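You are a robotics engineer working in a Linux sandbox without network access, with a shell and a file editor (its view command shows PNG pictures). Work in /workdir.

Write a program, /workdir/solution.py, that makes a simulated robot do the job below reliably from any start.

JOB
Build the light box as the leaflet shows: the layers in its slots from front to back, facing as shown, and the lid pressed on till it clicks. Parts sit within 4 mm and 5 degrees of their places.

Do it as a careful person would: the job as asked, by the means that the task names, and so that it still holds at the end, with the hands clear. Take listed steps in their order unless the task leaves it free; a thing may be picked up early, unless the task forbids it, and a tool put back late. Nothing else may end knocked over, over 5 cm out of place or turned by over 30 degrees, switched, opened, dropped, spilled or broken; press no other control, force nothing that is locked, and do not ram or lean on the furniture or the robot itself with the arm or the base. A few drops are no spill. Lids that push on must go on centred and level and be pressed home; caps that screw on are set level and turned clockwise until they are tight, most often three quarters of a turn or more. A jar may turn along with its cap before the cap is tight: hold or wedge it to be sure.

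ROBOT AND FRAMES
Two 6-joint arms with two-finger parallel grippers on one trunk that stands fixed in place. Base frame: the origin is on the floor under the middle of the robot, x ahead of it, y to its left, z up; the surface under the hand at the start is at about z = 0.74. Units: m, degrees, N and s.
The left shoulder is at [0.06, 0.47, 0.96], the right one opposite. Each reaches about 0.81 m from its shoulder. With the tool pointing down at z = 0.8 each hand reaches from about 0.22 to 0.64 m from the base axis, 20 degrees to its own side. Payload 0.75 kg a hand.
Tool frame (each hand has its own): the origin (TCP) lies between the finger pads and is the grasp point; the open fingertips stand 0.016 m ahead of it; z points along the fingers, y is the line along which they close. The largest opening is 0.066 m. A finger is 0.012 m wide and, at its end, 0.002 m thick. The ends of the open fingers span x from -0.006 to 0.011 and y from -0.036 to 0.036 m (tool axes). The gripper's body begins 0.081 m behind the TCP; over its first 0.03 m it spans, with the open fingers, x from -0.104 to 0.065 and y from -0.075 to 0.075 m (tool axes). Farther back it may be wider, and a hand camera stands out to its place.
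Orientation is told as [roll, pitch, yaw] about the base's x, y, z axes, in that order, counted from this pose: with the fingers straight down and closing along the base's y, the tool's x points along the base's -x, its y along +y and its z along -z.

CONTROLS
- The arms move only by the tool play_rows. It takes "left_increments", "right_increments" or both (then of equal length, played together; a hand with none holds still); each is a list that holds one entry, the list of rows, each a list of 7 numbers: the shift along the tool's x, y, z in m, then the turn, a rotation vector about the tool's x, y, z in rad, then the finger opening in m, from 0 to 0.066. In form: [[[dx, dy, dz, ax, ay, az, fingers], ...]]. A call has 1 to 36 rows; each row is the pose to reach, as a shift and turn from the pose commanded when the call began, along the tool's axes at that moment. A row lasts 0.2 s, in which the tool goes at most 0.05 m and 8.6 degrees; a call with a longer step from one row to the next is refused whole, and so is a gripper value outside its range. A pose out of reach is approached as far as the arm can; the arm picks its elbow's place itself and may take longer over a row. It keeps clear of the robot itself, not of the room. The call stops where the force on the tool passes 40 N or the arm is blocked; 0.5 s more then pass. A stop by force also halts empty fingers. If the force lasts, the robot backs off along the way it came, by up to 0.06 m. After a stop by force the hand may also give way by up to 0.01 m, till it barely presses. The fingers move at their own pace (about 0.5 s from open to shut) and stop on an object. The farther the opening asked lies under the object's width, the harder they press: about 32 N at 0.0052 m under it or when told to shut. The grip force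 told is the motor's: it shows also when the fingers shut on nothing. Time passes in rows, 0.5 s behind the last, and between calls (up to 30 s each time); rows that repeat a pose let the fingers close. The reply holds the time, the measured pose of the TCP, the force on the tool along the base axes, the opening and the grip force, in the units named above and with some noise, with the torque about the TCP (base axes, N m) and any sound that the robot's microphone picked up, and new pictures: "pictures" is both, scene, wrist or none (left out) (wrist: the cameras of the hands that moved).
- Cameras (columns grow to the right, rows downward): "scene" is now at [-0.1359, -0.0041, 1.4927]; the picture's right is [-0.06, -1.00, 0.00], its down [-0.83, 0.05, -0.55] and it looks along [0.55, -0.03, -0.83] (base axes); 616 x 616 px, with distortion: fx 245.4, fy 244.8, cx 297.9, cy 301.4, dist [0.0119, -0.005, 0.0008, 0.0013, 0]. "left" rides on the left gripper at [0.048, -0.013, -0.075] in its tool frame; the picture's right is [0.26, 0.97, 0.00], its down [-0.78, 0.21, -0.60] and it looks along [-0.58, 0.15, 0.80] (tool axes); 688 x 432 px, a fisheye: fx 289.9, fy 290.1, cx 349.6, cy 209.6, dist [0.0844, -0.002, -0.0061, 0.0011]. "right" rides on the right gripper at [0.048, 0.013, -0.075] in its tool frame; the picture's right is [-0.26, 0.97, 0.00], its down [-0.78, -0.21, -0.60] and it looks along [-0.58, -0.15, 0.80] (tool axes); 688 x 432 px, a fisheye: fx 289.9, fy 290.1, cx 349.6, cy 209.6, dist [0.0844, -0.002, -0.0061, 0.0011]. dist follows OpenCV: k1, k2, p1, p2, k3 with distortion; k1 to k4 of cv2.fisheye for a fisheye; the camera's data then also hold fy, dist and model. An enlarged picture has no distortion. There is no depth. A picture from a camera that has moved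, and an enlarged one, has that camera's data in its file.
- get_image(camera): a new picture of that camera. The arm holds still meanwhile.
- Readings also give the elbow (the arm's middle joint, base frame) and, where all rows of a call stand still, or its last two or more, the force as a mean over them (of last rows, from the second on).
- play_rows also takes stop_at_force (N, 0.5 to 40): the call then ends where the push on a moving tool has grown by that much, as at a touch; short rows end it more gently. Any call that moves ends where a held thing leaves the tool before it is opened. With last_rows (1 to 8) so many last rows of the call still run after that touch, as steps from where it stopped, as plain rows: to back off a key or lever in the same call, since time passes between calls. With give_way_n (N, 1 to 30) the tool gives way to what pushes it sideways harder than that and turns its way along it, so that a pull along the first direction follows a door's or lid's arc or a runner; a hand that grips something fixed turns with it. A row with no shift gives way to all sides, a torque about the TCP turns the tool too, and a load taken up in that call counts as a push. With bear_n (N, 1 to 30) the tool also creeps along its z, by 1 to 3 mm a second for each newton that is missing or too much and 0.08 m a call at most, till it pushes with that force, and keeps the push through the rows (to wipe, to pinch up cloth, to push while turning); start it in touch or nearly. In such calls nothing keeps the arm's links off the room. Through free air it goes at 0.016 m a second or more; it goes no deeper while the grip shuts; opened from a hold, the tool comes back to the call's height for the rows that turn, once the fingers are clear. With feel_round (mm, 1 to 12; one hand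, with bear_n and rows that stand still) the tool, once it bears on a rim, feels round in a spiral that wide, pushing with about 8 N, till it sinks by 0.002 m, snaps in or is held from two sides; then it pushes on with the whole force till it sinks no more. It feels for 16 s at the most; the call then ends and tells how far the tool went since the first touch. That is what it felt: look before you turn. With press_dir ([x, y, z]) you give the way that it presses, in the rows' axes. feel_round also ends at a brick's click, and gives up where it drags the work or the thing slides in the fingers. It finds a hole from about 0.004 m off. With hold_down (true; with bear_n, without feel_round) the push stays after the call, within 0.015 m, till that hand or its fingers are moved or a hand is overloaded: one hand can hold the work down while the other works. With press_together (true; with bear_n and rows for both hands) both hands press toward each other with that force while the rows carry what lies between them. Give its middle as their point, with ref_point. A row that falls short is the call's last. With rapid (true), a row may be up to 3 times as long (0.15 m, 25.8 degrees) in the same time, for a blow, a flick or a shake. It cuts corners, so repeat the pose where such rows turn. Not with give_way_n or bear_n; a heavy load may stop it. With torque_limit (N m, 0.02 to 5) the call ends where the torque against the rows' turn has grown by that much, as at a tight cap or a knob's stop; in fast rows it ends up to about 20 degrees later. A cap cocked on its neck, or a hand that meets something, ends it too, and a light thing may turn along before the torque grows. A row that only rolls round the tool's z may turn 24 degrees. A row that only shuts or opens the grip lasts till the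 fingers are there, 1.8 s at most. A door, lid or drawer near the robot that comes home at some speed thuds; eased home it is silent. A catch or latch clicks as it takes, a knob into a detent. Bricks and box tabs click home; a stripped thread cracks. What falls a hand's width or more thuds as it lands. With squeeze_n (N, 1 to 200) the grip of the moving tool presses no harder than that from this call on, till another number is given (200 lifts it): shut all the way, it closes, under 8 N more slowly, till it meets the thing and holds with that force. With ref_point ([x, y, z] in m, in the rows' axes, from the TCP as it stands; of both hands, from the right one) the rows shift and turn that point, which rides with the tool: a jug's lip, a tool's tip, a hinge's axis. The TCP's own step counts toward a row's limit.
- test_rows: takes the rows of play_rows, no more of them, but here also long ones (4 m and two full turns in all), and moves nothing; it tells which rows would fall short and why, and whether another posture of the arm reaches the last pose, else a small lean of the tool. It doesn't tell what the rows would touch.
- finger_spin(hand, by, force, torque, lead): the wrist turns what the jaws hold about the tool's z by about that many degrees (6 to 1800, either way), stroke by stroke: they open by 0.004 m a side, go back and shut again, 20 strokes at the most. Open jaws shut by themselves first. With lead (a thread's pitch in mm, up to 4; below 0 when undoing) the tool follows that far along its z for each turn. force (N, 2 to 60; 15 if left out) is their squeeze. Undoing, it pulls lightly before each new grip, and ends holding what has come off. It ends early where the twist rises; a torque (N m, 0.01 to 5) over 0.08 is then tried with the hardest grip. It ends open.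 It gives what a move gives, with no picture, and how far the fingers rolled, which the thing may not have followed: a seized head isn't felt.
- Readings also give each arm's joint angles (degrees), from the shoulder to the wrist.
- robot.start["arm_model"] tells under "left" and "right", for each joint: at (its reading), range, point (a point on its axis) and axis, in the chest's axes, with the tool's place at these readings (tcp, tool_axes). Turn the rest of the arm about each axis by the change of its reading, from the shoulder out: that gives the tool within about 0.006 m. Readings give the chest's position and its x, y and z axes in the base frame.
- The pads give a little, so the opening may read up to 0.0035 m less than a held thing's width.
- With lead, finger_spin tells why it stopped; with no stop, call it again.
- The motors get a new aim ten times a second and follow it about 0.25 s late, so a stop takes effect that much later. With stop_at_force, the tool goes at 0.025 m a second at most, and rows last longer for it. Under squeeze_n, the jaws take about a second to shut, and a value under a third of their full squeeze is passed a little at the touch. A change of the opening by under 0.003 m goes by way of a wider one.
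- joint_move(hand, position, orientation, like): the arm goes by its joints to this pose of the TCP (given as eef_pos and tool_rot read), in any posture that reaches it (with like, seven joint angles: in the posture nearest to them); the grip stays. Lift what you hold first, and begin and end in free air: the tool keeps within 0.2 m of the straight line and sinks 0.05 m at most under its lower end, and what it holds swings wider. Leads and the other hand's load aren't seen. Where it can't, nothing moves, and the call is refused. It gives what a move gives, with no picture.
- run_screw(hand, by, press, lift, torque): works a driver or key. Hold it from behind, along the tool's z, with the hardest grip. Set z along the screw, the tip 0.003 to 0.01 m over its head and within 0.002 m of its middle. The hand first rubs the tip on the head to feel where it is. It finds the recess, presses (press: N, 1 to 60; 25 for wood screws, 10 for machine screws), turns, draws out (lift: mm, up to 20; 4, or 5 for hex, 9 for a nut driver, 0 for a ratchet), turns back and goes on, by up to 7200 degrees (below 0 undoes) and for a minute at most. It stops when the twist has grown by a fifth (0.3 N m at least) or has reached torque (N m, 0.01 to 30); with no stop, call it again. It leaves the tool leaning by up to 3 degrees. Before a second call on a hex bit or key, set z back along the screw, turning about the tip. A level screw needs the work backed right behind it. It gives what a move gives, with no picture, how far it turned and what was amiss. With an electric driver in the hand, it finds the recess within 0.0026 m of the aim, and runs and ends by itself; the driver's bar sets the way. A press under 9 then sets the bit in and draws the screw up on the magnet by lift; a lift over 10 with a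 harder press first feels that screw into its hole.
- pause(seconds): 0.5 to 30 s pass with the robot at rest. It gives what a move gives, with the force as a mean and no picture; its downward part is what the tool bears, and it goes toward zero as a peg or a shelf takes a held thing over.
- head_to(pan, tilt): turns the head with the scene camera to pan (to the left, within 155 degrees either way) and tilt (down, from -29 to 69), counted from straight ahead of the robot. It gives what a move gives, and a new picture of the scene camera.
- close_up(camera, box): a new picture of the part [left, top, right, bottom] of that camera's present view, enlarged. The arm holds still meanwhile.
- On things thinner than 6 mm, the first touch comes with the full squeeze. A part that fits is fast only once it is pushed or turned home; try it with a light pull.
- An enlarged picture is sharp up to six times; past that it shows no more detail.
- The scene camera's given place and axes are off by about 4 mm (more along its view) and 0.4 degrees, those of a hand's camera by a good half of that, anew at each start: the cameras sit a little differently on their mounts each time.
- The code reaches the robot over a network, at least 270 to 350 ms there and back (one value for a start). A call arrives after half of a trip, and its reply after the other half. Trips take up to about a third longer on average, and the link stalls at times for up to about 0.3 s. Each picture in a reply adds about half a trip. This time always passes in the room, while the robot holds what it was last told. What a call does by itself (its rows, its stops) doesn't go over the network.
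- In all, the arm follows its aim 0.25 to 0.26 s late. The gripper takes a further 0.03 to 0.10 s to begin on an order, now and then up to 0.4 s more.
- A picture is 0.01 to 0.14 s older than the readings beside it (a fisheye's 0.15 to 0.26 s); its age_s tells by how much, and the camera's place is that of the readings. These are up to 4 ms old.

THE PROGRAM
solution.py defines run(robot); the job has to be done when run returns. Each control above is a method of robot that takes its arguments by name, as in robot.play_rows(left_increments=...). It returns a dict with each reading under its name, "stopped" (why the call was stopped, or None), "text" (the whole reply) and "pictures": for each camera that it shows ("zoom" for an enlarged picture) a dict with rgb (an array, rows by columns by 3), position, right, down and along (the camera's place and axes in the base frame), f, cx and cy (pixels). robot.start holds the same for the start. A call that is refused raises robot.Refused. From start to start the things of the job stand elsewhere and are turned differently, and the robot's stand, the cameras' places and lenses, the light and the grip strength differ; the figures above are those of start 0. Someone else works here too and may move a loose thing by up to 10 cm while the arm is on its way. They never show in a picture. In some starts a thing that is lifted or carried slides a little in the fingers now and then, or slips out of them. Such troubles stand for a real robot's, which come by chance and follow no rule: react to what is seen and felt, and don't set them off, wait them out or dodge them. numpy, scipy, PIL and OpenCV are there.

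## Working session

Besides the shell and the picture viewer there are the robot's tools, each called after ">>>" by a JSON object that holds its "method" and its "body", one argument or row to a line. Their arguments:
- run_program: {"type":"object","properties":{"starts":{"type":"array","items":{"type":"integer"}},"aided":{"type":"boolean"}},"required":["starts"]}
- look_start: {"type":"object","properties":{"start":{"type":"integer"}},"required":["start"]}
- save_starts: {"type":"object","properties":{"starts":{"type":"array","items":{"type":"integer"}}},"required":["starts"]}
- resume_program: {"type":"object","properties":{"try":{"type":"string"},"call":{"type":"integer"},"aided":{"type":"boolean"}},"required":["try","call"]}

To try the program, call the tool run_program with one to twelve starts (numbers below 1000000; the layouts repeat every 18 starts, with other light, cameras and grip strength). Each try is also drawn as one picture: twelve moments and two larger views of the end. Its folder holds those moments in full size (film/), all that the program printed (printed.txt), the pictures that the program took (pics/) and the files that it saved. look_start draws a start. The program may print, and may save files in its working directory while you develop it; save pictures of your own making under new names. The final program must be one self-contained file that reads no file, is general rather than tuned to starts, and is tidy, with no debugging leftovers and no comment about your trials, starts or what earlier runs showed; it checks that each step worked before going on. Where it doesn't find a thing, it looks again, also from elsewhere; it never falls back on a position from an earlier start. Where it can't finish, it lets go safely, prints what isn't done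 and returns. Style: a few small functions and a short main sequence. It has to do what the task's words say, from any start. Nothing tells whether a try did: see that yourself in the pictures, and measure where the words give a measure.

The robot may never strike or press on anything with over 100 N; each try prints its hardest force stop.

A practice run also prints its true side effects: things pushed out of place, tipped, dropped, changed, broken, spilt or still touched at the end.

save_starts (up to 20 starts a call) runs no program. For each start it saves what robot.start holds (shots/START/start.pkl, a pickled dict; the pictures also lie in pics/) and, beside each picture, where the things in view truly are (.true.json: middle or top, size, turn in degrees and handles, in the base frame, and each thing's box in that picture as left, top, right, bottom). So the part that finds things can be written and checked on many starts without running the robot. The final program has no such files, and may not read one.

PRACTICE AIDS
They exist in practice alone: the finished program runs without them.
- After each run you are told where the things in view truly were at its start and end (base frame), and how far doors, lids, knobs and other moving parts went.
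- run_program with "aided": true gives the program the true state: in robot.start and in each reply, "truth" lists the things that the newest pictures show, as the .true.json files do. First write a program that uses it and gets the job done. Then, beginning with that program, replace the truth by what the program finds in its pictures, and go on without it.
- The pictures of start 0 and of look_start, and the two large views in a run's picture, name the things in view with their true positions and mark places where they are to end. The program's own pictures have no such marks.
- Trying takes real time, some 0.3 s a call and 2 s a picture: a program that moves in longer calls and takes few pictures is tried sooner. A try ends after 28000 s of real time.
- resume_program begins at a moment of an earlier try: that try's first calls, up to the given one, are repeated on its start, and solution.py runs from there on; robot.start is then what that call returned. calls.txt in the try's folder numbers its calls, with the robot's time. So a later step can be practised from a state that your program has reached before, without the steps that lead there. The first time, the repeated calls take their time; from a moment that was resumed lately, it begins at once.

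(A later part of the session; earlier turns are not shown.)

>>> {"method": "run_program", "body": {
  "starts": [72,73,78,80,81,83,87,88],
  "aided": true
}}

```text
start 72: the program crashed; ended at 33 s after 15 calls; force stops 0; side effects: none; picture: runs/013_start72/film.png
truly, at the start (base frame, m): oak light box frame middle [0.546, -0.027, 0.808], turned -100.0 degrees; clear front pane middle [0.426, 0.177, 0.807], turned -88.0 degrees; black card layer middle [0.512, -0.251, 0.807], turned -88.0 degrees; blue card layer middle [0.526, 0.18, 0.807], turned -88.0 degrees; purple card layer middle [0.412, -0.253, 0.807], turned -88.0 degrees; pink card layer middle [0.326, 0.175, 0.807], turned -88.0 degrees; orange card layer middle [0.476, 0.179, 0.807], turned -88.0 degrees; yellow card layer middle [0.462, -0.252, 0.807], turned -88.0 degrees; white diffuser sheet middle [0.362, -0.255, 0.807], turned -88.0 degrees; green lamp panel middle [0.375, 0.176, 0.808], turned -88.0 degrees; oak light box lid middle [0.331, -0.034, 0.773], turned -79.0 degrees; card layer board middle [0.43, -0.038, 0.751], turned -88.0 degrees
truly, at the end (base frame, m): oak light box frame middle [0.546, -0.027, 0.808], turned -100.0 degrees; clear front pane middle [0.426, 0.177, 0.807], turned -88.0 degrees; black card layer middle [0.512, -0.251, 0.807], turned -88.0 degrees; blue card layer middle [0.526, 0.18, 0.807], turned -88.0 degrees; purple card layer middle [0.412, -0.253, 0.807], turned -88.0 degrees; pink card layer middle [0.326, 0.175, 0.807], turned -88.0 degrees; orange card layer middle [0.476, 0.179, 0.807], turned -88.0 degrees; yellow card layer middle [0.462, -0.252, 0.807], turned -88.0 degrees; white diffuser sheet middle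 [0.362, -0.255, 0.807], turned -88.0 degrees; green lamp panel middle [0.375, 0.176, 0.808], turned -88.0 degrees; oak light box lid middle [0.331, -0.034, 0.773], turned -79.0 degrees
                                                                          
                                                                                                                                                                                                        
                                                                                                                                                                                                        
                                                                                                                                                                                                        
                                                                                                                                                                                                        
                                                                                                                                                                                                        
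                                                                                                                                                                                                        
                                                                                                                                                                                                        
                                                                                                                                                                                                        

Traceback (most recent call last):
  File "solution.py", line 1105, in run
    try: (globals().get('experiment') or _run)(Spy(robot))
         ~~~~~~~~~~~~~~~~~~~~~~~~~~~~~~~~~~~~~^^^^^^^^^^^^
  File "solution.py", line 1113, in experiment
    survey(bench); make_room(bench)
    ~~~~~~^^^^^^^
  File "solution.py", line 688, in survey
    bench.sight(arm, 1.5, view)
    ~~~~~~~~~~~^^^^^^^^^^^^^^^^
  File "solution.py", line 566, in sight
    raise Trouble(f"the {arm.name} hand's camera does not show what was expected")
<run_path>.Trouble: the left hand's camera does not show what was expected

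start 73: the program crashed; ended at 32 s after 15 calls; force stops 0; side effects: none; picture: runs/013_start73/film.png
truly, at the start (base frame, m): oak light box frame middle [0.492, 0.11, 0.808], turned -90.0 degrees; clear front pane middle [0.431, 0.325, 0.807], turned -90.0 degrees; black card layer middle [0.506, -0.105, 0.807], turned -90.0 degrees; blue card layer middle [0.531, 0.325, 0.807], turned -90.0 degrees; purple card layer middle [0.407, -0.105, 0.807], turned -90.0 degrees; pink card layer middle [0.332, 0.325, 0.807], turned -90.0 degrees; orange card layer middle [0.482, 0.325, 0.807], turned -90.0 degrees; yellow card layer middle [0.457, -0.105, 0.807], turned -90.0 degrees; white diffuser sheet middle [0.356, -0.105, 0.807], turned -90.0 degrees; green lamp panel middle [0.38, 0.325, 0.808], turned -90.0 degrees; oak light box lid middle [0.343, 0.11, 0.773], turned -90.0 degrees; card layer board middle [0.43, 0.11, 0.751], turned -90.0 degrees
truly, at the end (base frame, m): oak light box frame middle [0.492, 0.11, 0.808], turned -90.0 degrees; clear front pane middle [0.431, 0.325, 0.807], turned -90.0 degrees; black card layer middle [0.506, -0.105, 0.807], turned -90.0 degrees; blue card layer middle [0.531, 0.325, 0.807], turned -90.0 degrees; purple card layer middle [0.407, -0.105, 0.807], turned -90.0 degrees; pink card layer middle [0.332, 0.325, 0.807], turned -90.0 degrees; orange card layer middle [0.482, 0.325, 0.807], turned -90.0 degrees; yellow card layer middle [0.457, -0.105, 0.807], turned -90.0 degrees; white diffuser sheet middle [0.356, -0.105, 0.807], turned -90.0 degrees; green lamp panel middle [0.38, 0.325, 0.808], turned -90.0 degrees; oak light box lid middle [0.343, 0.11, 0.773], turned -90.0 degrees
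                                                                          
                                                                                                                                                                                                        
                                                                                                                                                                                                        
                                                                                                                                                                                                        
                                                                                                                                                                                                        
                                                                                                                                                                                                        
                                                                                                                                                                                                        
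                                                                                                                                                                                                        
                                                                                                                                                                                                        

Traceback (most recent call last):
  File "solution.py", line 1105, in run
    try: (globals().get('experiment') or _run)(Spy(robot))
         ~~~~~~~~~~~~~~~~~~~~~~~~~~~~~~~~~~~~~^^^^^^^^^^^^
  File "solution.py", line 1113, in experiment
    survey(bench); make_room(bench)
    ~~~~~~^^^^^^^
  File "solution.py", line 688, in survey
    bench.sight(arm, 1.5, view)
    ~~~~~~~~~~~^^^^^^^^^^^^^^^^
  File "solution.py", line 566, in sight
    raise Trouble(f"the {arm.name} hand's camera does not show what was expected")
<run_path>.Trouble: the left hand's camera does not show what was expected

start 78: the program crashed; ended at 30 s after 15 calls; force stops 0; side effects: none; picture: runs/013_start78/film.png
truly, at the start (base frame, m): oak light box frame middle [0.492, 0.06, 0.808], turned -90.0 degrees; clear front pane middle [0.432, 0.275, 0.807], turned -90.0 degrees; black card layer middle [0.506, -0.155, 0.807], turned -90.0 degrees; blue card layer middle [0.532, 0.275, 0.807], turned -90.0 degrees; purple card layer middle [0.407, -0.155, 0.807], turned -90.0 degrees; pink card layer middle [0.332, 0.275, 0.807], turned -90.0 degrees; orange card layer middle [0.482, 0.275, 0.807], turned -90.0 degrees; yellow card layer middle [0.456, -0.155, 0.807], turned -90.0 degrees; white diffuser sheet middle [0.356, -0.155, 0.807], turned -90.0 degrees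; green lamp panel middle [0.38, 0.275, 0.808], turned -90.0 degrees; oak light box lid middle [0.343, 0.06, 0.773], turned -90.0 degrees; card layer board middle [0.43, 0.06, 0.751], turned -90.0 degrees
truly, at the end (base frame, m): oak light box frame middle [0.492, 0.06, 0.808], turned -90.0 degrees; clear front pane middle [0.432, 0.275, 0.807], turned -90.0 degrees; black card layer middle [0.506, -0.155, 0.807], turned -90.0 degrees; blue card layer middle [0.532, 0.275, 0.807], turned -90.0 degrees; purple card layer middle [0.407, -0.155, 0.807], turned -90.0 degrees; pink card layer middle [0.332, 0.275, 0.807], turned -90.0 degrees; orange card layer middle [0.482, 0.275, 0.807], turned -90.0 degrees; yellow card layer middle [0.456, -0.155, 0.807], turned -90.0 degrees; white diffuser sheet middle [0.356, -0.155, 0.807], turned -90.0 degrees; green lamp panel middle [0.38, 0.275, 0.808], turned -90.0 degrees; oak light box lid middle [0.343, 0.06, 0.773], turned -90.0 degrees
                                                                          
                                                                                                                                                                                                        
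                                                                                                                                                                                                        
                                                                                                                                                                                                        
                                                                                                                                                                                                        
                                                                                                                                                                                                        
                                                                                                                                                                                                        
                                                                                                                                                                                                        
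                                                                                                                                                                                                        

Traceback (most recent call last):
  File "solution.py", line 1105, in run
    try: (globals().get('experiment') or _run)(Spy(robot))
         ~~~~~~~~~~~~~~~~~~~~~~~~~~~~~~~~~~~~~^^^^^^^^^^^^
  File "solution.py", line 1113, in experiment
    survey(bench); make_room(bench)
    ~~~~~~^^^^^^^
  File "solution.py", line 688, in survey
    bench.sight(arm, 1.5, view)
    ~~~~~~~~~~~^^^^^^^^^^^^^^^^
  File "solution.py", line 566, in sight
    raise Trouble(f"the {arm.name} hand's camera does not show what was expected")
<run_path>.Trouble: the left hand's camera does not show what was expected

start 80: the program crashed; ended at 31 s after 15 calls; force stops 0; side effects: none; picture: runs/013_start80/film.png
truly, at the start (base frame, m): oak light box frame middle [0.542, 0.16, 0.808], turned -90.0 degrees; clear front pane middle [0.482, 0.375, 0.807], turned -90.0 degrees; black card layer middle [0.556, -0.055, 0.807], turned -90.0 degrees; blue card layer middle [0.582, 0.375, 0.807], turned -90.0 degrees; purple card layer middle [0.457, -0.055, 0.807], turned -90.0 degrees; pink card layer middle [0.382, 0.375, 0.807], turned -90.0 degrees; orange card layer middle [0.532, 0.375, 0.807], turned -90.0 degrees; yellow card layer middle [0.506, -0.055, 0.807], turned -90.0 degrees; white diffuser sheet middle [0.406, -0.055, 0.807], turned -90.0 degrees; green lamp panel middle [0.43, 0.375, 0.808], turned -90.0 degrees; oak light box lid middle [0.393, 0.16, 0.773], turned -90.0 degrees; card layer board middle [0.48, 0.16, 0.751], turned -90.0 degrees
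truly, at the end (base frame, m): oak light box frame middle [0.542, 0.16, 0.808], turned -90.0 degrees; clear front pane middle [0.482, 0.375, 0.807], turned -90.0 degrees; black card layer middle [0.556, -0.055, 0.807], turned -90.0 degrees; blue card layer middle [0.582, 0.375, 0.807], turned -90.0 degrees; purple card layer middle [0.457, -0.055, 0.807], turned -90.0 degrees; pink card layer middle [0.382, 0.375, 0.807], turned -90.0 degrees; orange card layer middle [0.532, 0.375, 0.807], turned -90.0 degrees; yellow card layer middle [0.506, -0.055, 0.807], turned -90.0 degrees; white diffuser sheet middle [0.406, -0.055, 0.807], turned -90.0 degrees; green lamp panel middle [0.43, 0.375, 0.808], turned -90.0 degrees; oak light box lid middle [0.393, 0.16, 0.773], turned -90.0 degrees
                                                                          
                                                                                                                                                                                                        
                                                                                                                                                                                                        
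                                                                                                                                                                                                        
                                                                                                                                                                                                        
                                                                                                                                                                                                        
                                                                                                                                                                                                        
                                                                                                                                                                                                        
                                                                                                                                                                                                        

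Traceback (most recent call last):
  File "solution.py", line 1105, in run
    try: (globals().get('experiment') or _run)(Spy(robot))
         ~~~~~~~~~~~~~~~~~~~~~~~~~~~~~~~~~~~~~^^^^^^^^^^^^
  File "solution.py", line 1113, in experiment
    survey(bench); make_room(bench)
    ~~~~~~^^^^^^^
  File "solution.py", line 688, in survey
    bench.sight(arm, 1.5, view)
    ~~~~~~~~~~~^^^^^^^^^^^^^^^^
  File "solution.py", line 566, in sight
    raise Trouble(f"the {arm.name} hand's camera does not show what was expected")
<run_path>.Trouble: the left hand's camera does not show what was expected

start 81: the program crashed; ended at 30 s after 15 calls; force stops 0; side effects: none; picture: runs/013_start81/film.png
truly, at the start (base frame, m): oak light box frame middle [0.492, 0.06, 0.808], turned -90.0 degrees; clear front pane middle [0.432, 0.275, 0.807], turned -90.0 degrees; black card layer middle [0.506, -0.155, 0.807], turned -90.0 degrees; blue card layer middle [0.532, 0.275, 0.807], turned -90.0 degrees; purple card layer middle [0.407, -0.155, 0.807], turned -90.0 degrees; pink card layer middle [0.332, 0.275, 0.807], turned -90.0 degrees; orange card layer middle [0.482, 0.275, 0.807], turned -90.0 degrees; yellow card layer middle [0.456, -0.155, 0.807], turned -90.0 degrees; white diffuser sheet middle [0.356, -0.155, 0.807], turned -90.0 degrees; green lamp panel middle [0.38, 0.275, 0.808], turned -90.0 degrees; oak light box lid middle [0.343, 0.06, 0.773], turned -90.0 degrees; card layer board middle [0.43, 0.06, 0.751], turned -90.0 degrees; light box leaflet middle [0.75, 0.148, 0.873], turned -103.0 degrees
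truly, at the end (base frame, m): oak light box frame middle [0.492, 0.06, 0.808], turned -90.0 degrees; clear front pane middle [0.432, 0.275, 0.807], turned -90.0 degrees; black card layer middle [0.506, -0.155, 0.807], turned -90.0 degrees; blue card layer middle [0.532, 0.275, 0.807], turned -90.0 degrees; purple card layer middle [0.407, -0.155, 0.807], turned -90.0 degrees; pink card layer middle [0.332, 0.275, 0.807], turned -90.0 degrees; orange card layer middle [0.482, 0.275, 0.807], turned -90.0 degrees; yellow card layer middle [0.456, -0.155, 0.807], turned -90.0 degrees; white diffuser sheet middle [0.356, -0.155, 0.807], turned -90.0 degrees; green lamp panel middle [0.38, 0.275, 0.808], turned -90.0 degrees; oak light box lid middle [0.343, 0.06, 0.773], turned -90.0 degrees
                                                                          
                                                                                                                                                                                                        
                                                                                                                                                                                                        
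                                                                                                                                                                                                        
                                                                                                                                                                                                        
                                                                                                                                                                                                        
                                                                                                                                                                                                        
                                                                                                                                                                                                        
                                                                                                                                                                                                        

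Traceback (most recent call last):
  File "solution.py", line 1105, in run
    try: (globals().get('experiment') or _run)(Spy(robot))
         ~~~~~~~~~~~~~~~~~~~~~~~~~~~~~~~~~~~~~^^^^^^^^^^^^
  File "solution.py", line 1113, in experiment
    survey(bench); make_room(bench)
    ~~~~~~^^^^^^^
  File "solution.py", line 688, in survey
    bench.sight(arm, 1.5, view)
    ~~~~~~~~~~~^^^^^^^^^^^^^^^^
  File "solution.py", line 566, in sight
    raise Trouble(f"the {arm.name} hand's camera does not show what was expected")
<run_path>.Trouble: the left hand's camera does not show what was expected

start 83: the program crashed; ended at 31 s after 15 calls; force stops 0; side effects: none; picture: runs/013_start83/film.png
truly, at the start (base frame, m): oak light box frame middle [0.542, 0.11, 0.808], turned -90.0 degrees; clear front pane middle [0.482, 0.325, 0.807], turned -90.0 degrees; black card layer middle [0.556, -0.105, 0.807], turned -90.0 degrees; blue card layer middle [0.582, 0.325, 0.807], turned -90.0 degrees; purple card layer middle [0.457, -0.105, 0.807], turned -90.0 degrees; pink card layer middle [0.382, 0.325, 0.807], turned -90.0 degrees; orange card layer middle [0.532, 0.325, 0.807], turned -90.0 degrees; yellow card layer middle [0.506, -0.105, 0.807], turned -90.0 degrees; white diffuser sheet middle [0.406, -0.105, 0.807], turned -90.0 degrees; green lamp panel middle [0.43, 0.325, 0.808], turned -90.0 degrees; oak light box lid middle [0.393, 0.11, 0.773], turned -90.0 degrees; card layer board middle [0.48, 0.11, 0.751], turned -90.0 degrees
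truly, at the end (base frame, m): oak light box frame middle [0.542, 0.11, 0.808], turned -90.0 degrees; clear front pane middle [0.482, 0.325, 0.807], turned -90.0 degrees; black card layer middle [0.556, -0.105, 0.807], turned -90.0 degrees; blue card layer middle [0.582, 0.325, 0.807], turned -90.0 degrees; purple card layer middle [0.457, -0.105, 0.807], turned -90.0 degrees; pink card layer middle [0.382, 0.325, 0.807], turned -90.0 degrees; orange card layer middle [0.532, 0.325, 0.807], turned -90.0 degrees; yellow card layer middle [0.506, -0.105, 0.807], turned -90.0 degrees; white diffuser sheet middle [0.406, -0.105, 0.807], turned -90.0 degrees; green lamp panel middle [0.43, 0.325, 0.808], turned -90.0 degrees; oak light box lid middle [0.393, 0.11, 0.773], turned -90.0 degrees
                                                                          
                                                                                                                                                                                                        
                                                                                                                                                                                                        
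                                                                                                                                                                                                        
                                                                                                                                                                                                        
                                                                                                                                                                                                        
                                                                                                                                                                                                        
                                                                                                                                                                                                        
                                                                                                                                                                                                        

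Traceback (most recent call last):
  File "solution.py", line 1105, in run
    try: (globals().get('experiment') or _run)(Spy(robot))
         ~~~~~~~~~~~~~~~~~~~~~~~~~~~~~~~~~~~~~^^^^^^^^^^^^
  File "solution.py", line 1113, in experiment
    survey(bench); make_room(bench)
    ~~~~~~^^^^^^^
  File "solution.py", line 688, in survey
    bench.sight(arm, 1.5, view)
    ~~~~~~~~~~~^^^^^^^^^^^^^^^^
  File "solution.py", line 566, in sight
    raise Trouble(f"the {arm.name} hand's camera does not show what was expected")
<run_path>.Trouble: the left hand's camera does not show what was expected

start 87: the program crashed; ended at 31 s after 15 calls; force stops 0; side effects: none; picture: runs/013_start87/film.png
truly, at the start (base frame, m): oak light box frame middle [0.492, 0.06, 0.808], turned -90.0 degrees; clear front pane middle [0.432, 0.275, 0.807], turned -90.0 degrees; black card layer middle [0.506, -0.155, 0.807], turned -90.0 degrees; blue card layer middle [0.532, 0.275, 0.807], turned -90.0 degrees; purple card layer middle [0.407, -0.155, 0.807], turned -90.0 degrees; pink card layer middle [0.332, 0.275, 0.807], turned -90.0 degrees; orange card layer middle [0.482, 0.275, 0.807], turned -90.0 degrees; yellow card layer middle [0.456, -0.155, 0.807], turned -90.0 degrees; white diffuser sheet middle [0.356, -0.155, 0.807], turned -90.0 degrees; green lamp panel middle [0.38, 0.275, 0.808], turned -90.0 degrees; oak light box lid middle [0.343, 0.06, 0.773], turned -90.0 degrees; card layer board middle [0.43, 0.06, 0.751], turned -90.0 degrees; light box leaflet middle [0.729, -0.025, 0.873], turned -85.0 degrees
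truly, at the end (base frame, m): oak light box frame middle [0.492, 0.06, 0.808], turned -90.0 degrees; clear front pane middle [0.432, 0.275, 0.807], turned -90.0 degrees; black card layer middle [0.506, -0.155, 0.807], turned -90.0 degrees; blue card layer middle [0.532, 0.275, 0.807], turned -90.0 degrees; purple card layer middle [0.407, -0.155, 0.807], turned -90.0 degrees; pink card layer middle [0.332, 0.275, 0.807], turned -90.0 degrees; orange card layer middle [0.482, 0.275, 0.807], turned -90.0 degrees; yellow card layer middle [0.456, -0.155, 0.807], turned -90.0 degrees; white diffuser sheet middle [0.356, -0.155, 0.807], turned -90.0 degrees; green lamp panel middle [0.38, 0.275, 0.808], turned -90.0 degrees; oak light box lid middle [0.343, 0.06, 0.773], turned -90.0 degrees
                                                                          
                                                                                                                                                                                                        
                                                                                                                                                                                                        
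                                                                                                                                                                                                        
                                                                                                                                                                                                        
                                                                                                                                                                                                        
                                                                                                                                                                                                        
                                                                                                                                                                                                        
                                                                                                                                                                                                        

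Traceback (most recent call last):
  File "solution.py", line 1105, in run
    try: (globals().get('experiment') or _run)(Spy(robot))
         ~~~~~~~~~~~~~~~~~~~~~~~~~~~~~~~~~~~~~^^^^^^^^^^^^
  File "solution.py", line 1113, in experiment
    survey(bench); make_room(bench)
    ~~~~~~^^^^^^^
  File "solution.py", line 688, in survey
    bench.sight(arm, 1.5, view)
    ~~~~~~~~~~~^^^^^^^^^^^^^^^^
  File "solution.py", line 566, in sight
    raise Trouble(f"the {arm.name} hand's camera does not show what was expected")
<run_path>.Trouble: the left hand's camera does not show what was expected

start 88: the program crashed; ended at 30 s after 15 calls; force stops 0; side effects: none; picture: runs/013_start88/film.png
truly, at the start (base frame, m): oak light box frame middle [0.542, 0.06, 0.808], turned -90.0 degrees; clear front pane middle [0.482, 0.275, 0.807], turned -90.0 degrees; black card layer middle [0.556, -0.155, 0.807], turned -90.0 degrees; blue card layer middle [0.582, 0.275, 0.807], turned -90.0 degrees; purple card layer middle [0.457, -0.155, 0.807], turned -90.0 degrees; pink card layer middle [0.382, 0.275, 0.807], turned -90.0 degrees; orange card layer middle [0.532, 0.275, 0.807], turned -90.0 degrees; yellow card layer middle [0.506, -0.155, 0.807], turned -90.0 degrees; white diffuser sheet middle [0.406, -0.155, 0.807], turned -90.0 degrees; green lamp panel middle [0.43, 0.275, 0.808], turned -90.0 degrees; oak light box lid middle [0.393, 0.06, 0.773], turned -90.0 degrees; card layer board middle [0.48, 0.06, 0.751], turned -90.0 degrees
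truly, at the end (base frame, m): oak light box frame middle [0.542, 0.06, 0.808], turned -90.0 degrees; clear front pane middle [0.482, 0.275, 0.807], turned -90.0 degrees; black card layer middle [0.556, -0.155, 0.807], turned -90.0 degrees; blue card layer middle [0.582, 0.275, 0.807], turned -90.0 degrees; purple card layer middle [0.457, -0.155, 0.807], turned -90.0 degrees; pink card layer middle [0.382, 0.275, 0.807], turned -90.0 degrees; orange card layer middle [0.532, 0.275, 0.807], turned -90.0 degrees; yellow card layer middle [0.506, -0.155, 0.807], turned -90.0 degrees; white diffuser sheet middle [0.406, -0.155, 0.807], turned -90.0 degrees; green lamp panel middle [0.43, 0.275, 0.808], turned -90.0 degrees; oak light box lid middle [0.393, 0.06, 0.773], turned -90.0 degrees
                                                                          
                                                                                                                                                                                                        
                                                                                                                                                                                                        
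                                                                                                                                                                                                        
                                                                                                                                                                                                        
                                                                                                                                                                                                        
                                                                                                                                                                                                        
                                                                                                                                                                                                        
                                                                                                                                                                                                        

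Traceback (most recent call last):
  File "solution.py", line 1105, in run
    try: (globals().get('experiment') or _run)(Spy(robot))
         ~~~~~~~~~~~~~~~~~~~~~~~~~~~~~~~~~~~~~^^^^^^^^^^^^
  File "solution.py", line 1113, in experiment
    survey(bench); make_room(bench)
    ~~~~~~^^^^^^^
  File "solution.py", line 688, in survey
    bench.sight(arm, 1.5, view)
    ~~~~~~~~~~~^^^^^^^^^^^^^^^^
  File "solution.py", line 566, in sight
    raise Trouble(f"the {arm.name} hand's camera does not show what was expected")
<run_path>.Trouble: the left hand's camera does not show what was expected
```

```bash
cd /workdir && ls && wc -l src/*.py && cat src/p1_models.py
```

```text
__pycache__
build.sh
chk.py
ed.py
exp
models0.py
mont.py
old
pics
pr.json
replay.py
runs
seg.sh
shots
solution.py
src
start0
stats.py
tmp
truth.py
   47 src/base0.py
  101 src/dev.py
   15 src/kin0.py
  226 src/p1_models.py
  189 src/p2_vision.py
  115 src/p3_arm.py
  162 src/p4_bench.py
  316 src/p5_steps.py
  139 src/vis0.py
 1310 total
"""Builds the sunset light box.

The lid is set aside and the frame is drawn to the front of the board, where both arms reach it.
The layers are slid into their slots in the leaflet's order, then the lid is pressed on.
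Things are located by fitting their edges in the pictures; the same fit corrects the hands' poses.

Lengths are in mm and angles in degrees. A thing's own axes, seen from its front: x to the right,
y to the back, z up from its foot.
"""
import functools
import itertools

import cv2
import numpy as np
from scipy.ndimage import gaussian_filter1d, maximum_filter1d
from scipy.optimize import linear_sum_assignment
from scipy.spatial.transform import Rotation

# The leaflet's layers from front to back: colour, middle of the tab, lower rim of the window.
LAYERS = {
    "clear pane": ((126, 116, 76), -45, 10),
    "black layer": ((33, 31, 31), 15, 65),
    "blue layer": ((39, 51, 97), -15, 45),
    "purple layer": ((76, 49, 104), 45, 55),
    "pink layer": ((142, 69, 92), -45, 65),
    "orange layer": ((157, 87, 35), 15, None),
    "yellow layer": ((153, 124, 43), -15, None),
    "white diffuser": ((148, 146, 140), 45, None),
    "green lamp panel": ((38, 75, 45), -45, None),
}
BRASS = (115, 88, 25)
SLOT_PITCH, FRAME_FLOOR, FRAME_TOP = 10.4, 15.5, 120
LAYER_HEIGHT, LID_TOP, LID_SEAT = 119, 31, 113
RACKS = {-215: (-100, -50, 0, 50, 100), 215: (-75, -25, 25, 75)}
BOARD_THICKNESS, RACK_TOP = 8, 14


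class Trouble(Exception):
    """A step did not work."""


# ---------------------------------------------------------------- poses

def pose(R, p):
    T = np.eye(4)
    T[:3, :3], T[:3, 3] = R, p
    return T


def shift(x=0, y=0, z=0):
    return pose(np.eye(3), (x, y, z))


def turn(axes, angles):
    return pose(Rotation.from_euler(axes, angles, degrees=True).as_matrix(), 0)


def twist(v):
    return pose(Rotation.from_rotvec(v[3:], degrees=True).as_matrix(), v[:3])


def inv(T):
    return pose(T[:3, :3].T, -T[:3, :3].T @ T[:3, 3])


def gap(A, B):
    """Shift and rotation vector from pose A to pose B, in A's axes."""
    D = inv(A) @ B
    return np.r_[D[:3, 3], Rotation.from_matrix(D[:3, :3]).as_rotvec(degrees=True)]


def apply(T, points):
    return np.asarray(points) @ T[:3, :3].T + T[:3, 3]


def between(A, B, step, angle=4.5):
    """Evenly spaced poses that lead from A to B."""
    v = gap(A, B)
    count = int(max(np.linalg.norm(v[:3]) / step, np.linalg.norm(v[3:]) / angle)) + 1
    return [A @ twist(v * (k + 1) / count) for k in range(count)]


def grasp(x, y, z, yaw, tilt):
    """Tool pose with the pads' ends at a point, leaning by tilt in the upright plane of yaw."""
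    return shift(x, y, z) @ turn("ZY", (yaw, 180 - tilt)) @ shift(-3, 0, -8)


class Body:
    """Something with a pose T, which may ride on another body."""

    def __init__(self, parent=None, offset=np.eye(4)):
        self.parent, self.offset = parent, offset

    @property
    def T(self):
        return self.offset if self.parent is None else self.parent.T @ self.offset

    @T.setter
    def T(self, T):
        self.offset = twist(gap(np.eye(4) if self.parent is None else self.parent.T, T))

    def attach(self, parent):
        T = self.T
        self.parent = parent
        self.T = T


# ---------------------------------------------------------------- shapes

NOWHERE = shift(z=-1000)


class Thing(Body):
    """A union of boxes (x0, x1, y0, y1, z0, z1), with sample points along its outer edges."""

    def __init__(self, name, boxes, colour=None):
        super().__init__(offset=NOWHERE)
        self.name, self.colour, self.quality = name, colour, 1.0
        self.reshape(boxes)
        rows = []
        for low, size in zip(self.low, self.high - self.low):
            for axis, a, b in itertools.product(np.flatnonzero(size > 5), (0, 1), (0, 1)):
                along, u, v = np.roll(np.eye(3), -axis, 0)
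                count = int(1.7 * size[axis] ** 0.5) - 2
                rows += [(low + size * (along * (k + 0.7) / (count + 0.4) + u * a + v * b),
                          along, u * (2 * a - 1), v * (2 * b - 1)) for k in range(count)]
        p, _, u, v = np.swapaxes(rows, 0, 1)
        buried = [self.contains(p + 0.3 * side) for side in (u + v, u - v, v - u)]
        self.edges = np.array(rows)[~np.any(buried, 0)]

    def reshape(self, boxes):
        boxes = np.reshape(boxes, (-1, 3, 2))
        self.low, self.high = boxes.min(2), boxes.max(2)

    def contains(self, points, margin=0):
        points = points[:, None]
        return ((points > self.low - margin) & (points < self.high + margin)).all(2).any(1)

    def hides(self, points, eye):
        back = inv(self.T)
        points = apply(back, points)[:, None]
        ray = apply(back, eye) - points + 1e-6
        a, b = (self.low - points) / ray, (self.high - points) / ray
        near, far = np.minimum(a, b).max(2), np.maximum(a, b).min(2)
        return ((near < far) & (far > 0) & (far < 1)).any(1)


def frame_boxes():
    boxes = [(-89.8, 89.8, -59.5, 59.5, 0, 13.5), (-70, 70, 48.3, 51.5, 13.5, 119.6),
             (-70, 70, -51.5, -47, 107.6, 119.6), (-70, 70, -51.5, -47, 13.5, 22)]
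    for s in (-1, 1):
        boxes += [(70 * s, 72.7 * s, -51.5, 51.5, 13.5, 114), (72.7 * s, 79.6 * s, -51.5, 51.5, 13.5, 119.6),
                  (60 * s, 70 * s, -51.5, -47, 22, 107.6)]
        for y in (np.arange(8) - 3.5) * SLOT_PITCH:
            boxes += [(64 * s, 70 * s, y - 3.7, y + 3.7, 13.5, 113), (64 * s, 70 * s, y - 0.5, y + 0.5, 118, 120)]
    return boxes


def layer_boxes(tab, sill):
    if sill is None:
        parts = [(-69, 69, 0, 102)]
    else:
        parts = [(-69, 69, 0, sill), (-69, -58, sill, 92), (58, 69, sill, 92), (-69, 69, 92, 102)]
    return [(x0, x1, -0.8, 0.8, z0, z1) for x0, x1, z0, z1 in parts + [(tab - 12, tab + 12, 102, LAYER_HEIGHT)]]


def lid_boxes():
    return [(-85.8, 85.8, -57.7, 57.7, 0, LID_TOP)]


def board_boxes():
    boxes = [(-310, 310, -149.6, 149.6, -BOARD_THICKNESS, 0)]
    for x, grooves in RACKS.items():
        cuts = [grooves[0] - 18.8] + [y + side for y in grooves for side in (-2.2, 2.2)] + [grooves[-1] + 18.8]
        boxes += [(x - 75, x + 75, y0, y1, 0, RACK_TOP) for y0, y1 in zip(cuts[::2], cuts[1::2])]
    return boxes


def hand_boxes(opening):
    boxes = [(-25, 30, -75, 75, -120, -81), (-120, -25, -25, 25, -150, -81), (30, 65, -30, 30, -110, -81),
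             (-30, 30, -30, 30, -200, -120)]
    for s in (-1, 1):
        y = s * opening / 2
        boxes += [(-5, 12, y, y + 8 * s, 0, 17), (-9, 16, y, y + 16 * s, -20, 0),
                  (-14, 20, y, y + 30 * s, -40, -20), (-18, 22, y, y + 42 * s, -81, -40)]
    return boxes


def finger_outline(hand, opening, eye):
    """The two straight edges of each finger that the hand's camera at eye sees against the room."""
    fingers, rows = Thing("fingers", hand_boxes(opening), (30, 30, 30)), []
    lines = [((15.1, 12.9, -15), (8.7, 0.2, 16), (1, 0, 1)), ((0.5, -0.8, 16), (-12.3, 0.5, -35), (-1, -1, 0))]
    for side, line in itertools.product((-1, 1), lines):
        a, b, out = np.multiply(line, (1, side, 1))
        for p in np.linspace(a, b, 34)[2:-2] + (0, side * opening / 2, 0):
            rows.append((p, (b - a) / np.linalg.norm(b - a), out + eye - p, out + p - eye))
    fingers.parent, fingers.edges = hand, np.array(rows)
    return fingers


def knob_outline(lid):
    knob, rows = Thing("knob", [(-8, 8, -8, 8, LID_TOP, 49)], BRASS), []
    for angle, (z, up) in itertools.product(np.radians(range(0, 360, 6)), ((38.3, -1), (49.2, 1))):
        x, y = np.cos(angle), np.sin(angle)
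        rows.append(((12.3 * x, 12.3 * y, z), (-y, x, 0), (x, y, 0), (0, 0, up)))
    knob.parent, knob.edges = lid, np.array(rows)
    return knob


def window_outline(frame):
    window = Thing("window", frame_boxes())
    x, y, z = window.edges[:, 0].T
    window.parent, window.edges = frame, window.edges[(abs(x) < 61) & (y < -46) & (z > 20) & (z < 110)]
    return window


class Layer(Thing):
    def __init__(self, name):
        colour, self.tab, sill = LAYERS[name]
        super().__init__(name, layer_boxes(self.tab, sill), colour)
        if sill and sill > 10:
            self.edges = self.edges[np.abs(self.edges[:, 0, 2] - sill) > 0.1]
        self.outline, self.tab_outline = self.edges, self.edges[self.edges[:, 0, 2] > 103]
        self.seat = shift(0, (list(LAYERS).index(name) - 4) * SLOT_PITCH, FRAME_FLOOR)
```

```bash
cd /workdir && cat src/p2_vision.py src/p3_arm.py
```

```text
# ---------------------------------------------------------------- vision

class Camera(Body):
    def __init__(self, robot, name, parent=None):
        super().__init__(parent)
        self.robot, self.name, self.lens = robot, name, robot.start["pictures"][name]
        self.read(robot.start)

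    def read(self, reply):
        picture = reply["pictures"][self.name]
        axes = np.transpose([picture["right"], picture["down"], picture["along"]])
        self.T = pose(Rotation.from_matrix(axes).as_matrix(), np.multiply(picture["position"], 1000))

    def zoom(self, point, radius):
        """An enlarged picture of a ball about a point."""
        x, y, depth = apply(inv(self.T), point)
        size = np.array(self.lens["rgb"].shape[1::-1])
        half = np.clip(self.lens["f"] * radius / depth, size.min() / 12, size.min() / 2)
        middle = np.array([x, y]) * self.lens["f"] / depth + (self.lens["cx"], self.lens["cy"])
        middle = np.clip(middle, half, size - half)
        box = np.r_[middle - half, middle + half].astype(int).tolist()
        return View(self.robot.close_up(camera=self.name, box=box)["pictures"]["zoom"], self)

    def wide(self):
        return self.zoom(apply(self.T, (0, 0, 1)), 1)


class View(Body):
    """An enlarged (undistorted) picture, posed like the camera that took it."""

    def __init__(self, picture, camera):
        super().__init__(camera)
        self.f, self.centre = picture["f"], np.array([picture["cx"], picture["cy"]])
        self.rgb = cv2.GaussianBlur(np.float32(picture["rgb"]), (0, 0), 0.7)

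    def project(self, points):
        q = apply(inv(self.T), points)
        return self.centre + self.f * q[..., :2] / np.maximum(q[..., 2:], 1)

    def shows(self, points):
        uv = self.project(points)
        return ((uv > 4) & (uv < np.array(self.rgb.shape[1::-1]) - 5)).all(-1)

    def sample(self, uv):
        grid = np.float32(uv).reshape(len(uv), -1, 2)
        colours = cv2.remap(self.rgb, grid, None, cv2.INTER_LINEAR, borderMode=cv2.BORDER_REPLICATE)
        return colours.reshape(*uv.shape[:-1], 3)


def unlike(rgb, colour):
    """Distance between colours that makes little of brightness."""
    d = np.log(np.add(rgb, 12.0) / np.add(colour, 12.0))
    return np.linalg.norm(d - 0.85 * d.mean(-1, keepdims=True), axis=-1)


def seen_edges(thing, view, scene):
    """The thing's edge points in view, with their outward normals in the picture."""
    T, eye = thing.T, view.T[:3, 3]
    p, along, u, v = np.swapaxes(thing.edges @ T[:3, :3].T, 0, 1)
    p = p + T[:3, 3]
    ray = (eye - p) / np.linalg.norm(eye - p, axis=1, keepdims=True)
    a, b = (ray * u).sum(1) > 0, (ray * v).sum(1) > 0
    keep = (a | b if thing.colour is None else a ^ b) & (np.abs((ray * along).sum(1)) < 0.97) & view.shows(p)
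    for other in scene:
        lifted = p + 0.5 * (u + v) + (0, 0, other is not thing)
        keep[keep] = ~other.hides(lifted[keep], eye)
    p, along, out = p[keep], along[keep], (u + v)[keep]
    normal = (view.project(p + 0.1 * along) - view.project(p))[:, ::-1] * (1, -1)
    inward = ((view.project(p + 0.1 * out) - view.project(p)) * normal).sum(1) < 0
    return p, normal * (np.where(inward, -1, 1) / np.linalg.norm(normal, axis=1))[:, None]


def edge_profiles(view, uv, normal, reach, colour):
    """Places and strengths of the picture's edges along each normal."""
    steps = np.arange(-reach - 3, reach + 4)
    line = uv[:, None] + normal[:, None] * steps[:, None]
    band = np.mean([view.sample(line + normal[:, None, ::-1] * (k, -k)) for k in (-3, -1.5, 0, 1.5, 3)], 0)
    slope = np.linalg.norm(band[:, 3:-1] - band[:, 1:-3], axis=2)
    before, here, after = slope[:, :-2], slope[:, 1:-1], slope[:, 2:]
    contrast = (here / (np.linalg.norm(band[:, 3:-3], axis=2) + 40) / 0.05) ** 2
    strength = contrast / (1 + contrast) * ((here > before) & (here >= after))
    if colour is not None:
        d = unlike(band, colour)
        inside, outside = d[:, :-6], d[:, 6:]
        strength *= np.where(inside < outside, 1, 0.1) * np.exp(-np.maximum(inside - 0.3, 0) ** 2 / 0.15)
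    place = steps[3:-3] + np.clip(0.5 * (after - before) / np.maximum(2 * here - before - after, 1e-6), -0.5, 0.5)
    return place, strength


def best_match(J, place, strength, blur):
    """The unit-variance x for which the pixel shifts J x put most points on edges; and how well each sits."""
    random = np.random.default_rng(0)
    reach, some = place.shape[1] // 2, random.permutation(len(J))[:500]
    table = gaussian_filter1d(maximum_filter1d(strength[some], int(blur) | 1, 1), 0.7 * blur, 1)
    x = 1.2 * random.normal(size=(4000, 6))
    cells = np.clip(x @ J[some].T + reach + 0.5, 0, 2 * reach).astype(int)
    votes = table[np.arange(len(some)), cells].sum(1)
    x = np.vstack([np.zeros(6), x[np.argsort(-votes)[:min(reach, 30)]]])
    top = np.argsort(-strength, 1)[:, :min(3 + reach // 6, 10)]
    place, strength = np.take_along_axis(place, top, 1), np.take_along_axis(strength, top, 1)
    for rows, widths in ((some, np.geomspace(blur, 1.5, 14)), (slice(None), (1.5, 1.2, 1, 1, 1))):
        for width in widths:
            miss = np.float32(place[rows] - (x @ J[rows].T)[..., None])
            match = strength[rows] * np.exp(miss ** 2 * np.float32(-0.5 / width ** 2))
            miss, match = np.take_along_axis(miss, match.argmax(2)[..., None], 2)[..., 0], match.max(2)
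            trust = 0.3 * match / width ** 2
            H = (J[rows].T * trust[:, None]) @ J[rows] + np.eye(6)
            x = x + np.linalg.solve(H, ((trust * miss) @ J[rows] - x)[..., None])[..., 0]
        best = np.argmax(match.sum(1) - 0.5 * (x ** 2).sum(1))
        x, match = x[[best]], match[best]
    return x[0], match


def fit(things, views, scene, about, spread):
    """The common motion that lays the things' edges on the pictures', and the share that then matches.

    spread is the expected error of their pose: three shifts and three turns in the axes of about.
    """
    seen = [(t, v, *seen_edges(t, v, scene)) for t in things for v in views]
    seen = [entry for entry in seen if len(entry[2])]
    if sum(len(entry[2]) for entry in seen) < 10:
        return np.eye(4), 0.0
    nudges = [about @ twist(d / 100) @ inv(about) for d in np.diag(spread)]
    J = 100 * np.vstack([np.stack([((v.project(apply(N, p)) - v.project(p)) * normal).sum(1) for N in nudges], 1)
                         for _, v, p, normal in seen])
    size = np.percentile(np.linalg.norm(J, axis=1), 65)
    reach = int(np.clip(3.5 * size, 6, 90))
    profiles = [edge_profiles(v, v.project(p), normal, reach, t.colour) for t, v, p, normal in seen]
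    x, match = best_match(J, *map(np.vstack, zip(*profiles)), max(2.0, 0.3 * size))
    return about @ twist(x * spread) @ inv(about), float(match.mean())


def track(thing, views, scene, spread, about=np.eye(4)):
    """Corrects the pose of a thing, with what rides on it, from pictures; about is in the thing's axes."""
    group = [thing] + [other for other in scene if other.parent is thing]
    for scale in (1, 0.4):
        motion, quality = fit(group, views, scene, thing.T @ about, np.multiply(spread, scale))
        thing.T = motion @ thing.T
    return quality


def orient(carrier, view, things, scene, about, spread):
    """Corrects the pose of what carries a camera from the known things in its picture."""
    for scale in (1, 0.3):
        motion, quality = fit(things, [view], scene, about, np.multiply(spread, scale))
        carrier.T = inv(motion) @ carrier.T
    return quality


def edge_maps(view, blur):
    """For twelve directions, how much nearer each pixel is to such an edge than to others."""
    dx, dy = (cv2.Sobel(view.rgb, cv2.CV_32F, *order) / 4 for order in ((1, 0), (0, 1)))
    slope = np.sqrt((dx ** 2 + dy ** 2).sum(2)) / (np.linalg.norm(view.rgb, axis=2) + 40)
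    angle = 0.5 * np.arctan2(2 * (dx * dy).sum(2), (dx ** 2 - dy ** 2).sum(2))
    strength = slope ** 2 / (slope ** 2 + 0.07 ** 2)
    disc = cv2.getStructuringElement(cv2.MORPH_ELLIPSE, (int(blur) | 1,) * 2)
    maps = np.array([cv2.GaussianBlur(cv2.dilate(cv2.blur(strength * np.cos(angle - k * np.pi / 12) ** 24, (3, 3)), disc),
                                      (0, 0), blur / 2) for k in range(12)])
    return maps - 0.7 * maps.mean(0)


def search(thing, view, scene, poses, offsets, spread):
    """Tries a thing in all poses at all offsets and leaves it where it fits the picture best."""
    maps = edge_maps(view, 6 * view.f / np.linalg.norm(gap(view.T, poses[0])[:3]))
    guesses = []
    for thing.T in poses:
        p, normal = seen_edges(thing, view, [thing])
        if len(p):
            p, normal = p[::len(p) // 150 + 1], normal[::len(p) // 150 + 1]
            direction = np.round(np.arctan2(normal[:, 1], normal[:, 0]) * 12 / np.pi).astype(int) % 12
            uv = np.clip(view.project(p + offsets[:, None]) + 0.5, 0, np.array(maps.shape[:0:-1]) - 1).astype(int)
            votes = maps[direction, uv[..., 1], uv[..., 0]].mean(1)
            guesses.append((votes.max(), shift(*offsets[votes.argmax()]) @ thing.T))
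    results = [(0.0, poses[0])]
    for _, thing.T in sorted(guesses, key=lambda guess: -guess[0])[:8]:
        quality = track(thing, [view], scene, spread)
        in_sight, in_all = (len(seen_edges(thing, view, others)[0]) for others in (scene, [thing]))
        results.append((quality * min(1, 2 * in_sight / (in_all + 1)), thing.T))
    quality, thing.T = max(results, key=lambda result: result[0])
    note("search", thing.name, [round(r[0], 2) for r in results], thing=thing)  # dev
    return quality


def grid(T, half_x, half_y, step=6):
    """Offsets that cover a rectangle in the xy plane of a pose."""
    cells = itertools.product(np.arange(-half_x, half_x + 1, step), np.arange(-half_y, half_y + 1, step), [0])
    return np.array(list(cells)) @ T[:3, :3].T


# ---------------------------------------------------------------- arms

class Arm:
    """One arm. Poses are true ones: the readings corrected by what the hand's camera last saw."""

    FRICTION = np.array([0.25, 0.65, 0.45, 0.15, 0.1, 0.3])
    LIMITS = np.array([(-160, 160), (-60, 75), (0, 135), (-150, 150), (22, 118), (-165, 165)])

    def __init__(self, robot, name):
        self.robot, self.name, self.side = robot, name, -1 if name == "left" else 1
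        model = robot.start["arm_model"][name]
        chest = pose(np.transpose(robot.start["chest axes"]), robot.start["chest position"])
        points = 1000 * apply(chest, [model["point"][k] for k in (1, 3, 5)] + [model["tcp"]])
        self.shoulder, self.links = points[0], np.linalg.norm(np.diff(points, axis=0), axis=1)
        self.reading, self.hand = Body(), Thing("hand", hand_boxes(66))
        self.hand.parent, self.opening, self.held = self.reading, 66, None
        self.sag, self.way, self.aim, self.aim_known = np.zeros(6), np.zeros(6), None, False
        self.offset_at_rest, self.heard_click = np.eye(4), False
        self.read(robot.start)
        self.camera = Camera(robot, name, self.hand)

    def read(self, reply):
        self.reply, self.width = reply, 1000 * reply[self.name + "_gripper_width"]
        position = np.multiply(reply[self.name + "_eef_pos"], 1000)
        self.reading.T = shift(*position) @ turn("xyz", reply[self.name + "_tool_rot"]) @ turn("y", 180)
        self.hand.reshape(hand_boxes(self.width))
        self.heard_click |= any(sound in reply["text"].partition("heard")[2] for sound in ("snap", "click"))

    def forward(self, q):
        upper, fore, tool = (shift(z=length) for length in self.links)
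        return shift(*self.shoulder) @ turn("ZY", q[:2]) @ upper @ turn("y", q[2]) @ fore @ turn("ZYZ", q[3:]) @ tool

    def joints(self, T):
        upper, fore, tool = self.links
        w = apply(T, (0, 0, -tool)) - self.shoulder
        elbow = np.arccos(np.clip((w @ w - upper ** 2 - fore ** 2) / (2 * upper * fore), -1, 0.99))
        lift = np.arctan2(np.hypot(*w[:2]), w[2]) - np.arctan2(fore * np.sin(elbow), upper + fore * np.cos(elbow))
        q = np.degrees([np.arctan2(w[1], w[0]), lift, elbow])
        wrist = inv(turn("ZY", (q[0], q[1] + q[2]))) @ T
        return np.r_[q, Rotation.from_matrix(wrist[:3, :3]).as_euler("ZYZ", degrees=True)]

    def strain(self, T):
        """0 for a tool pose in easy reach, 1 at the limit, more beyond it."""
        stretch = np.linalg.norm(apply(T, (0, 0, -self.links[2])) - self.shoulder)
        if stretch > 600:
            return (stretch - 530) / 60
        q = self.joints(T)
        spare = np.minimum(q - self.LIMITS[:, 0], self.LIMITS[:, 1] - q).min()
        return max(0, (stretch - 530) / 60, 1 - spare / 12)

    def jump(self, T):
        """Goes to a pose in free air by the joints, after which the commanded pose is known."""
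        angles = Rotation.from_matrix((T @ turn("y", 180))[:3, :3]).as_euler("xyz", degrees=True)
        self.read(self.robot.joint_move(hand=self.name, position=(T[:3, 3] / 1000).tolist(),
                                        orientation=angles.tolist(), like=self.reply[self.name + "_joint angles"]))
        self.aim, self.aim_known = T, True
        self.sag = self.joints(T) - self.joints(self.reading.T) - self.way * self.FRICTION

    def play(self, aims, **options):
        """Sends commanded poses as rows."""
        aims = [T for A, B in zip([self.aim] + aims, aims) for T in between(A, B, 45, 8)]
        for first in range(0, len(aims), 36):
            steps = [gap(self.aim, T) for T in aims[first:first + 36]]
            rows = [np.r_[v[:3] / 1000, np.radians(v[3:]), self.opening / 1000].tolist() for v in steps]
            lead = inv(self.reading.T) @ self.aim
            self.read(self.robot.play_rows(**{self.name + "_increments": [rows]}, **options))
            self.aim = self.aim @ twist(steps[-1])
            if self.reply["stopped"] or options:
                self.aim, self.aim_known = self.reading.T @ lead, False
            if self.reply["stopped"] and not options:
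                raise Trouble(f"the {self.name} arm was stopped: {self.reply['stopped']}")

    def follow(self, path, free=True):
        """Runs through joint angles, commanding each joint ahead by its sag and friction."""
        start = last = self.joints(self.reading.T)
        aims = []
        for q in path:
            self.way = np.clip(self.way + (q - last) / 0.15, -1, 1)
            aims.append(self.forward(q + self.sag + self.way * self.FRICTION))
            last = q
        self.play(aims)
        now = self.joints(self.reading.T)
        lead = last + self.way * self.FRICTION - now
        note_move(self, start, last, now)  # dev
        self.way = np.where(np.abs(now - start) > 0.4, self.way, np.clip(lead / self.FRICTION, -1, 1))
        self.sag += (0.7 if free else 0.2) * np.clip(lead - self.way * self.FRICTION, -1.5, 1.5)

    def move(self, *goals, step=25, free=True):
        """Takes the tool along straight lines."""
        path = [T for A, B in zip((self.hand.T,) + goals, goals) for T in between(A, B, step)]
        self.follow([self.joints(T @ inv(self.hand.offset)) for T in path], free)

    def swing(self, goal):
        """Takes the tool to a pose by turning all joints evenly."""
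        a, b = self.joints(self.reading.T), self.joints(goal @ inv(self.hand.offset))
        self.follow(np.linspace(a, b, int(np.abs((b - a) / (3, 3, 4, 6, 6, 6)).max()) + 2)[1:])

    def carry(self, *goals, **how):
        """Takes the held thing to poses."""
        self.move(*(T @ inv(self.held.offset) for T in goals), **how)

    def settle(self, body, goal, points, tolerance, tries=8):
        """Nudges the hand or what it holds till its points lie within tolerance of their goal."""
        for attempt in range(tries + 1):
            error = np.abs(apply(inv(goal) @ body.T, points) - points).max(0)
            if (error < tolerance).all() or attempt == tries:
                note("settle", attempt, error)  # dev
                return (error < tolerance).all()
            self.move(goal @ inv(body.T) @ self.hand.T, step=3)

    def fingers(self, opening):
        self.opening = opening
        self.play([self.aim] * 2)
```

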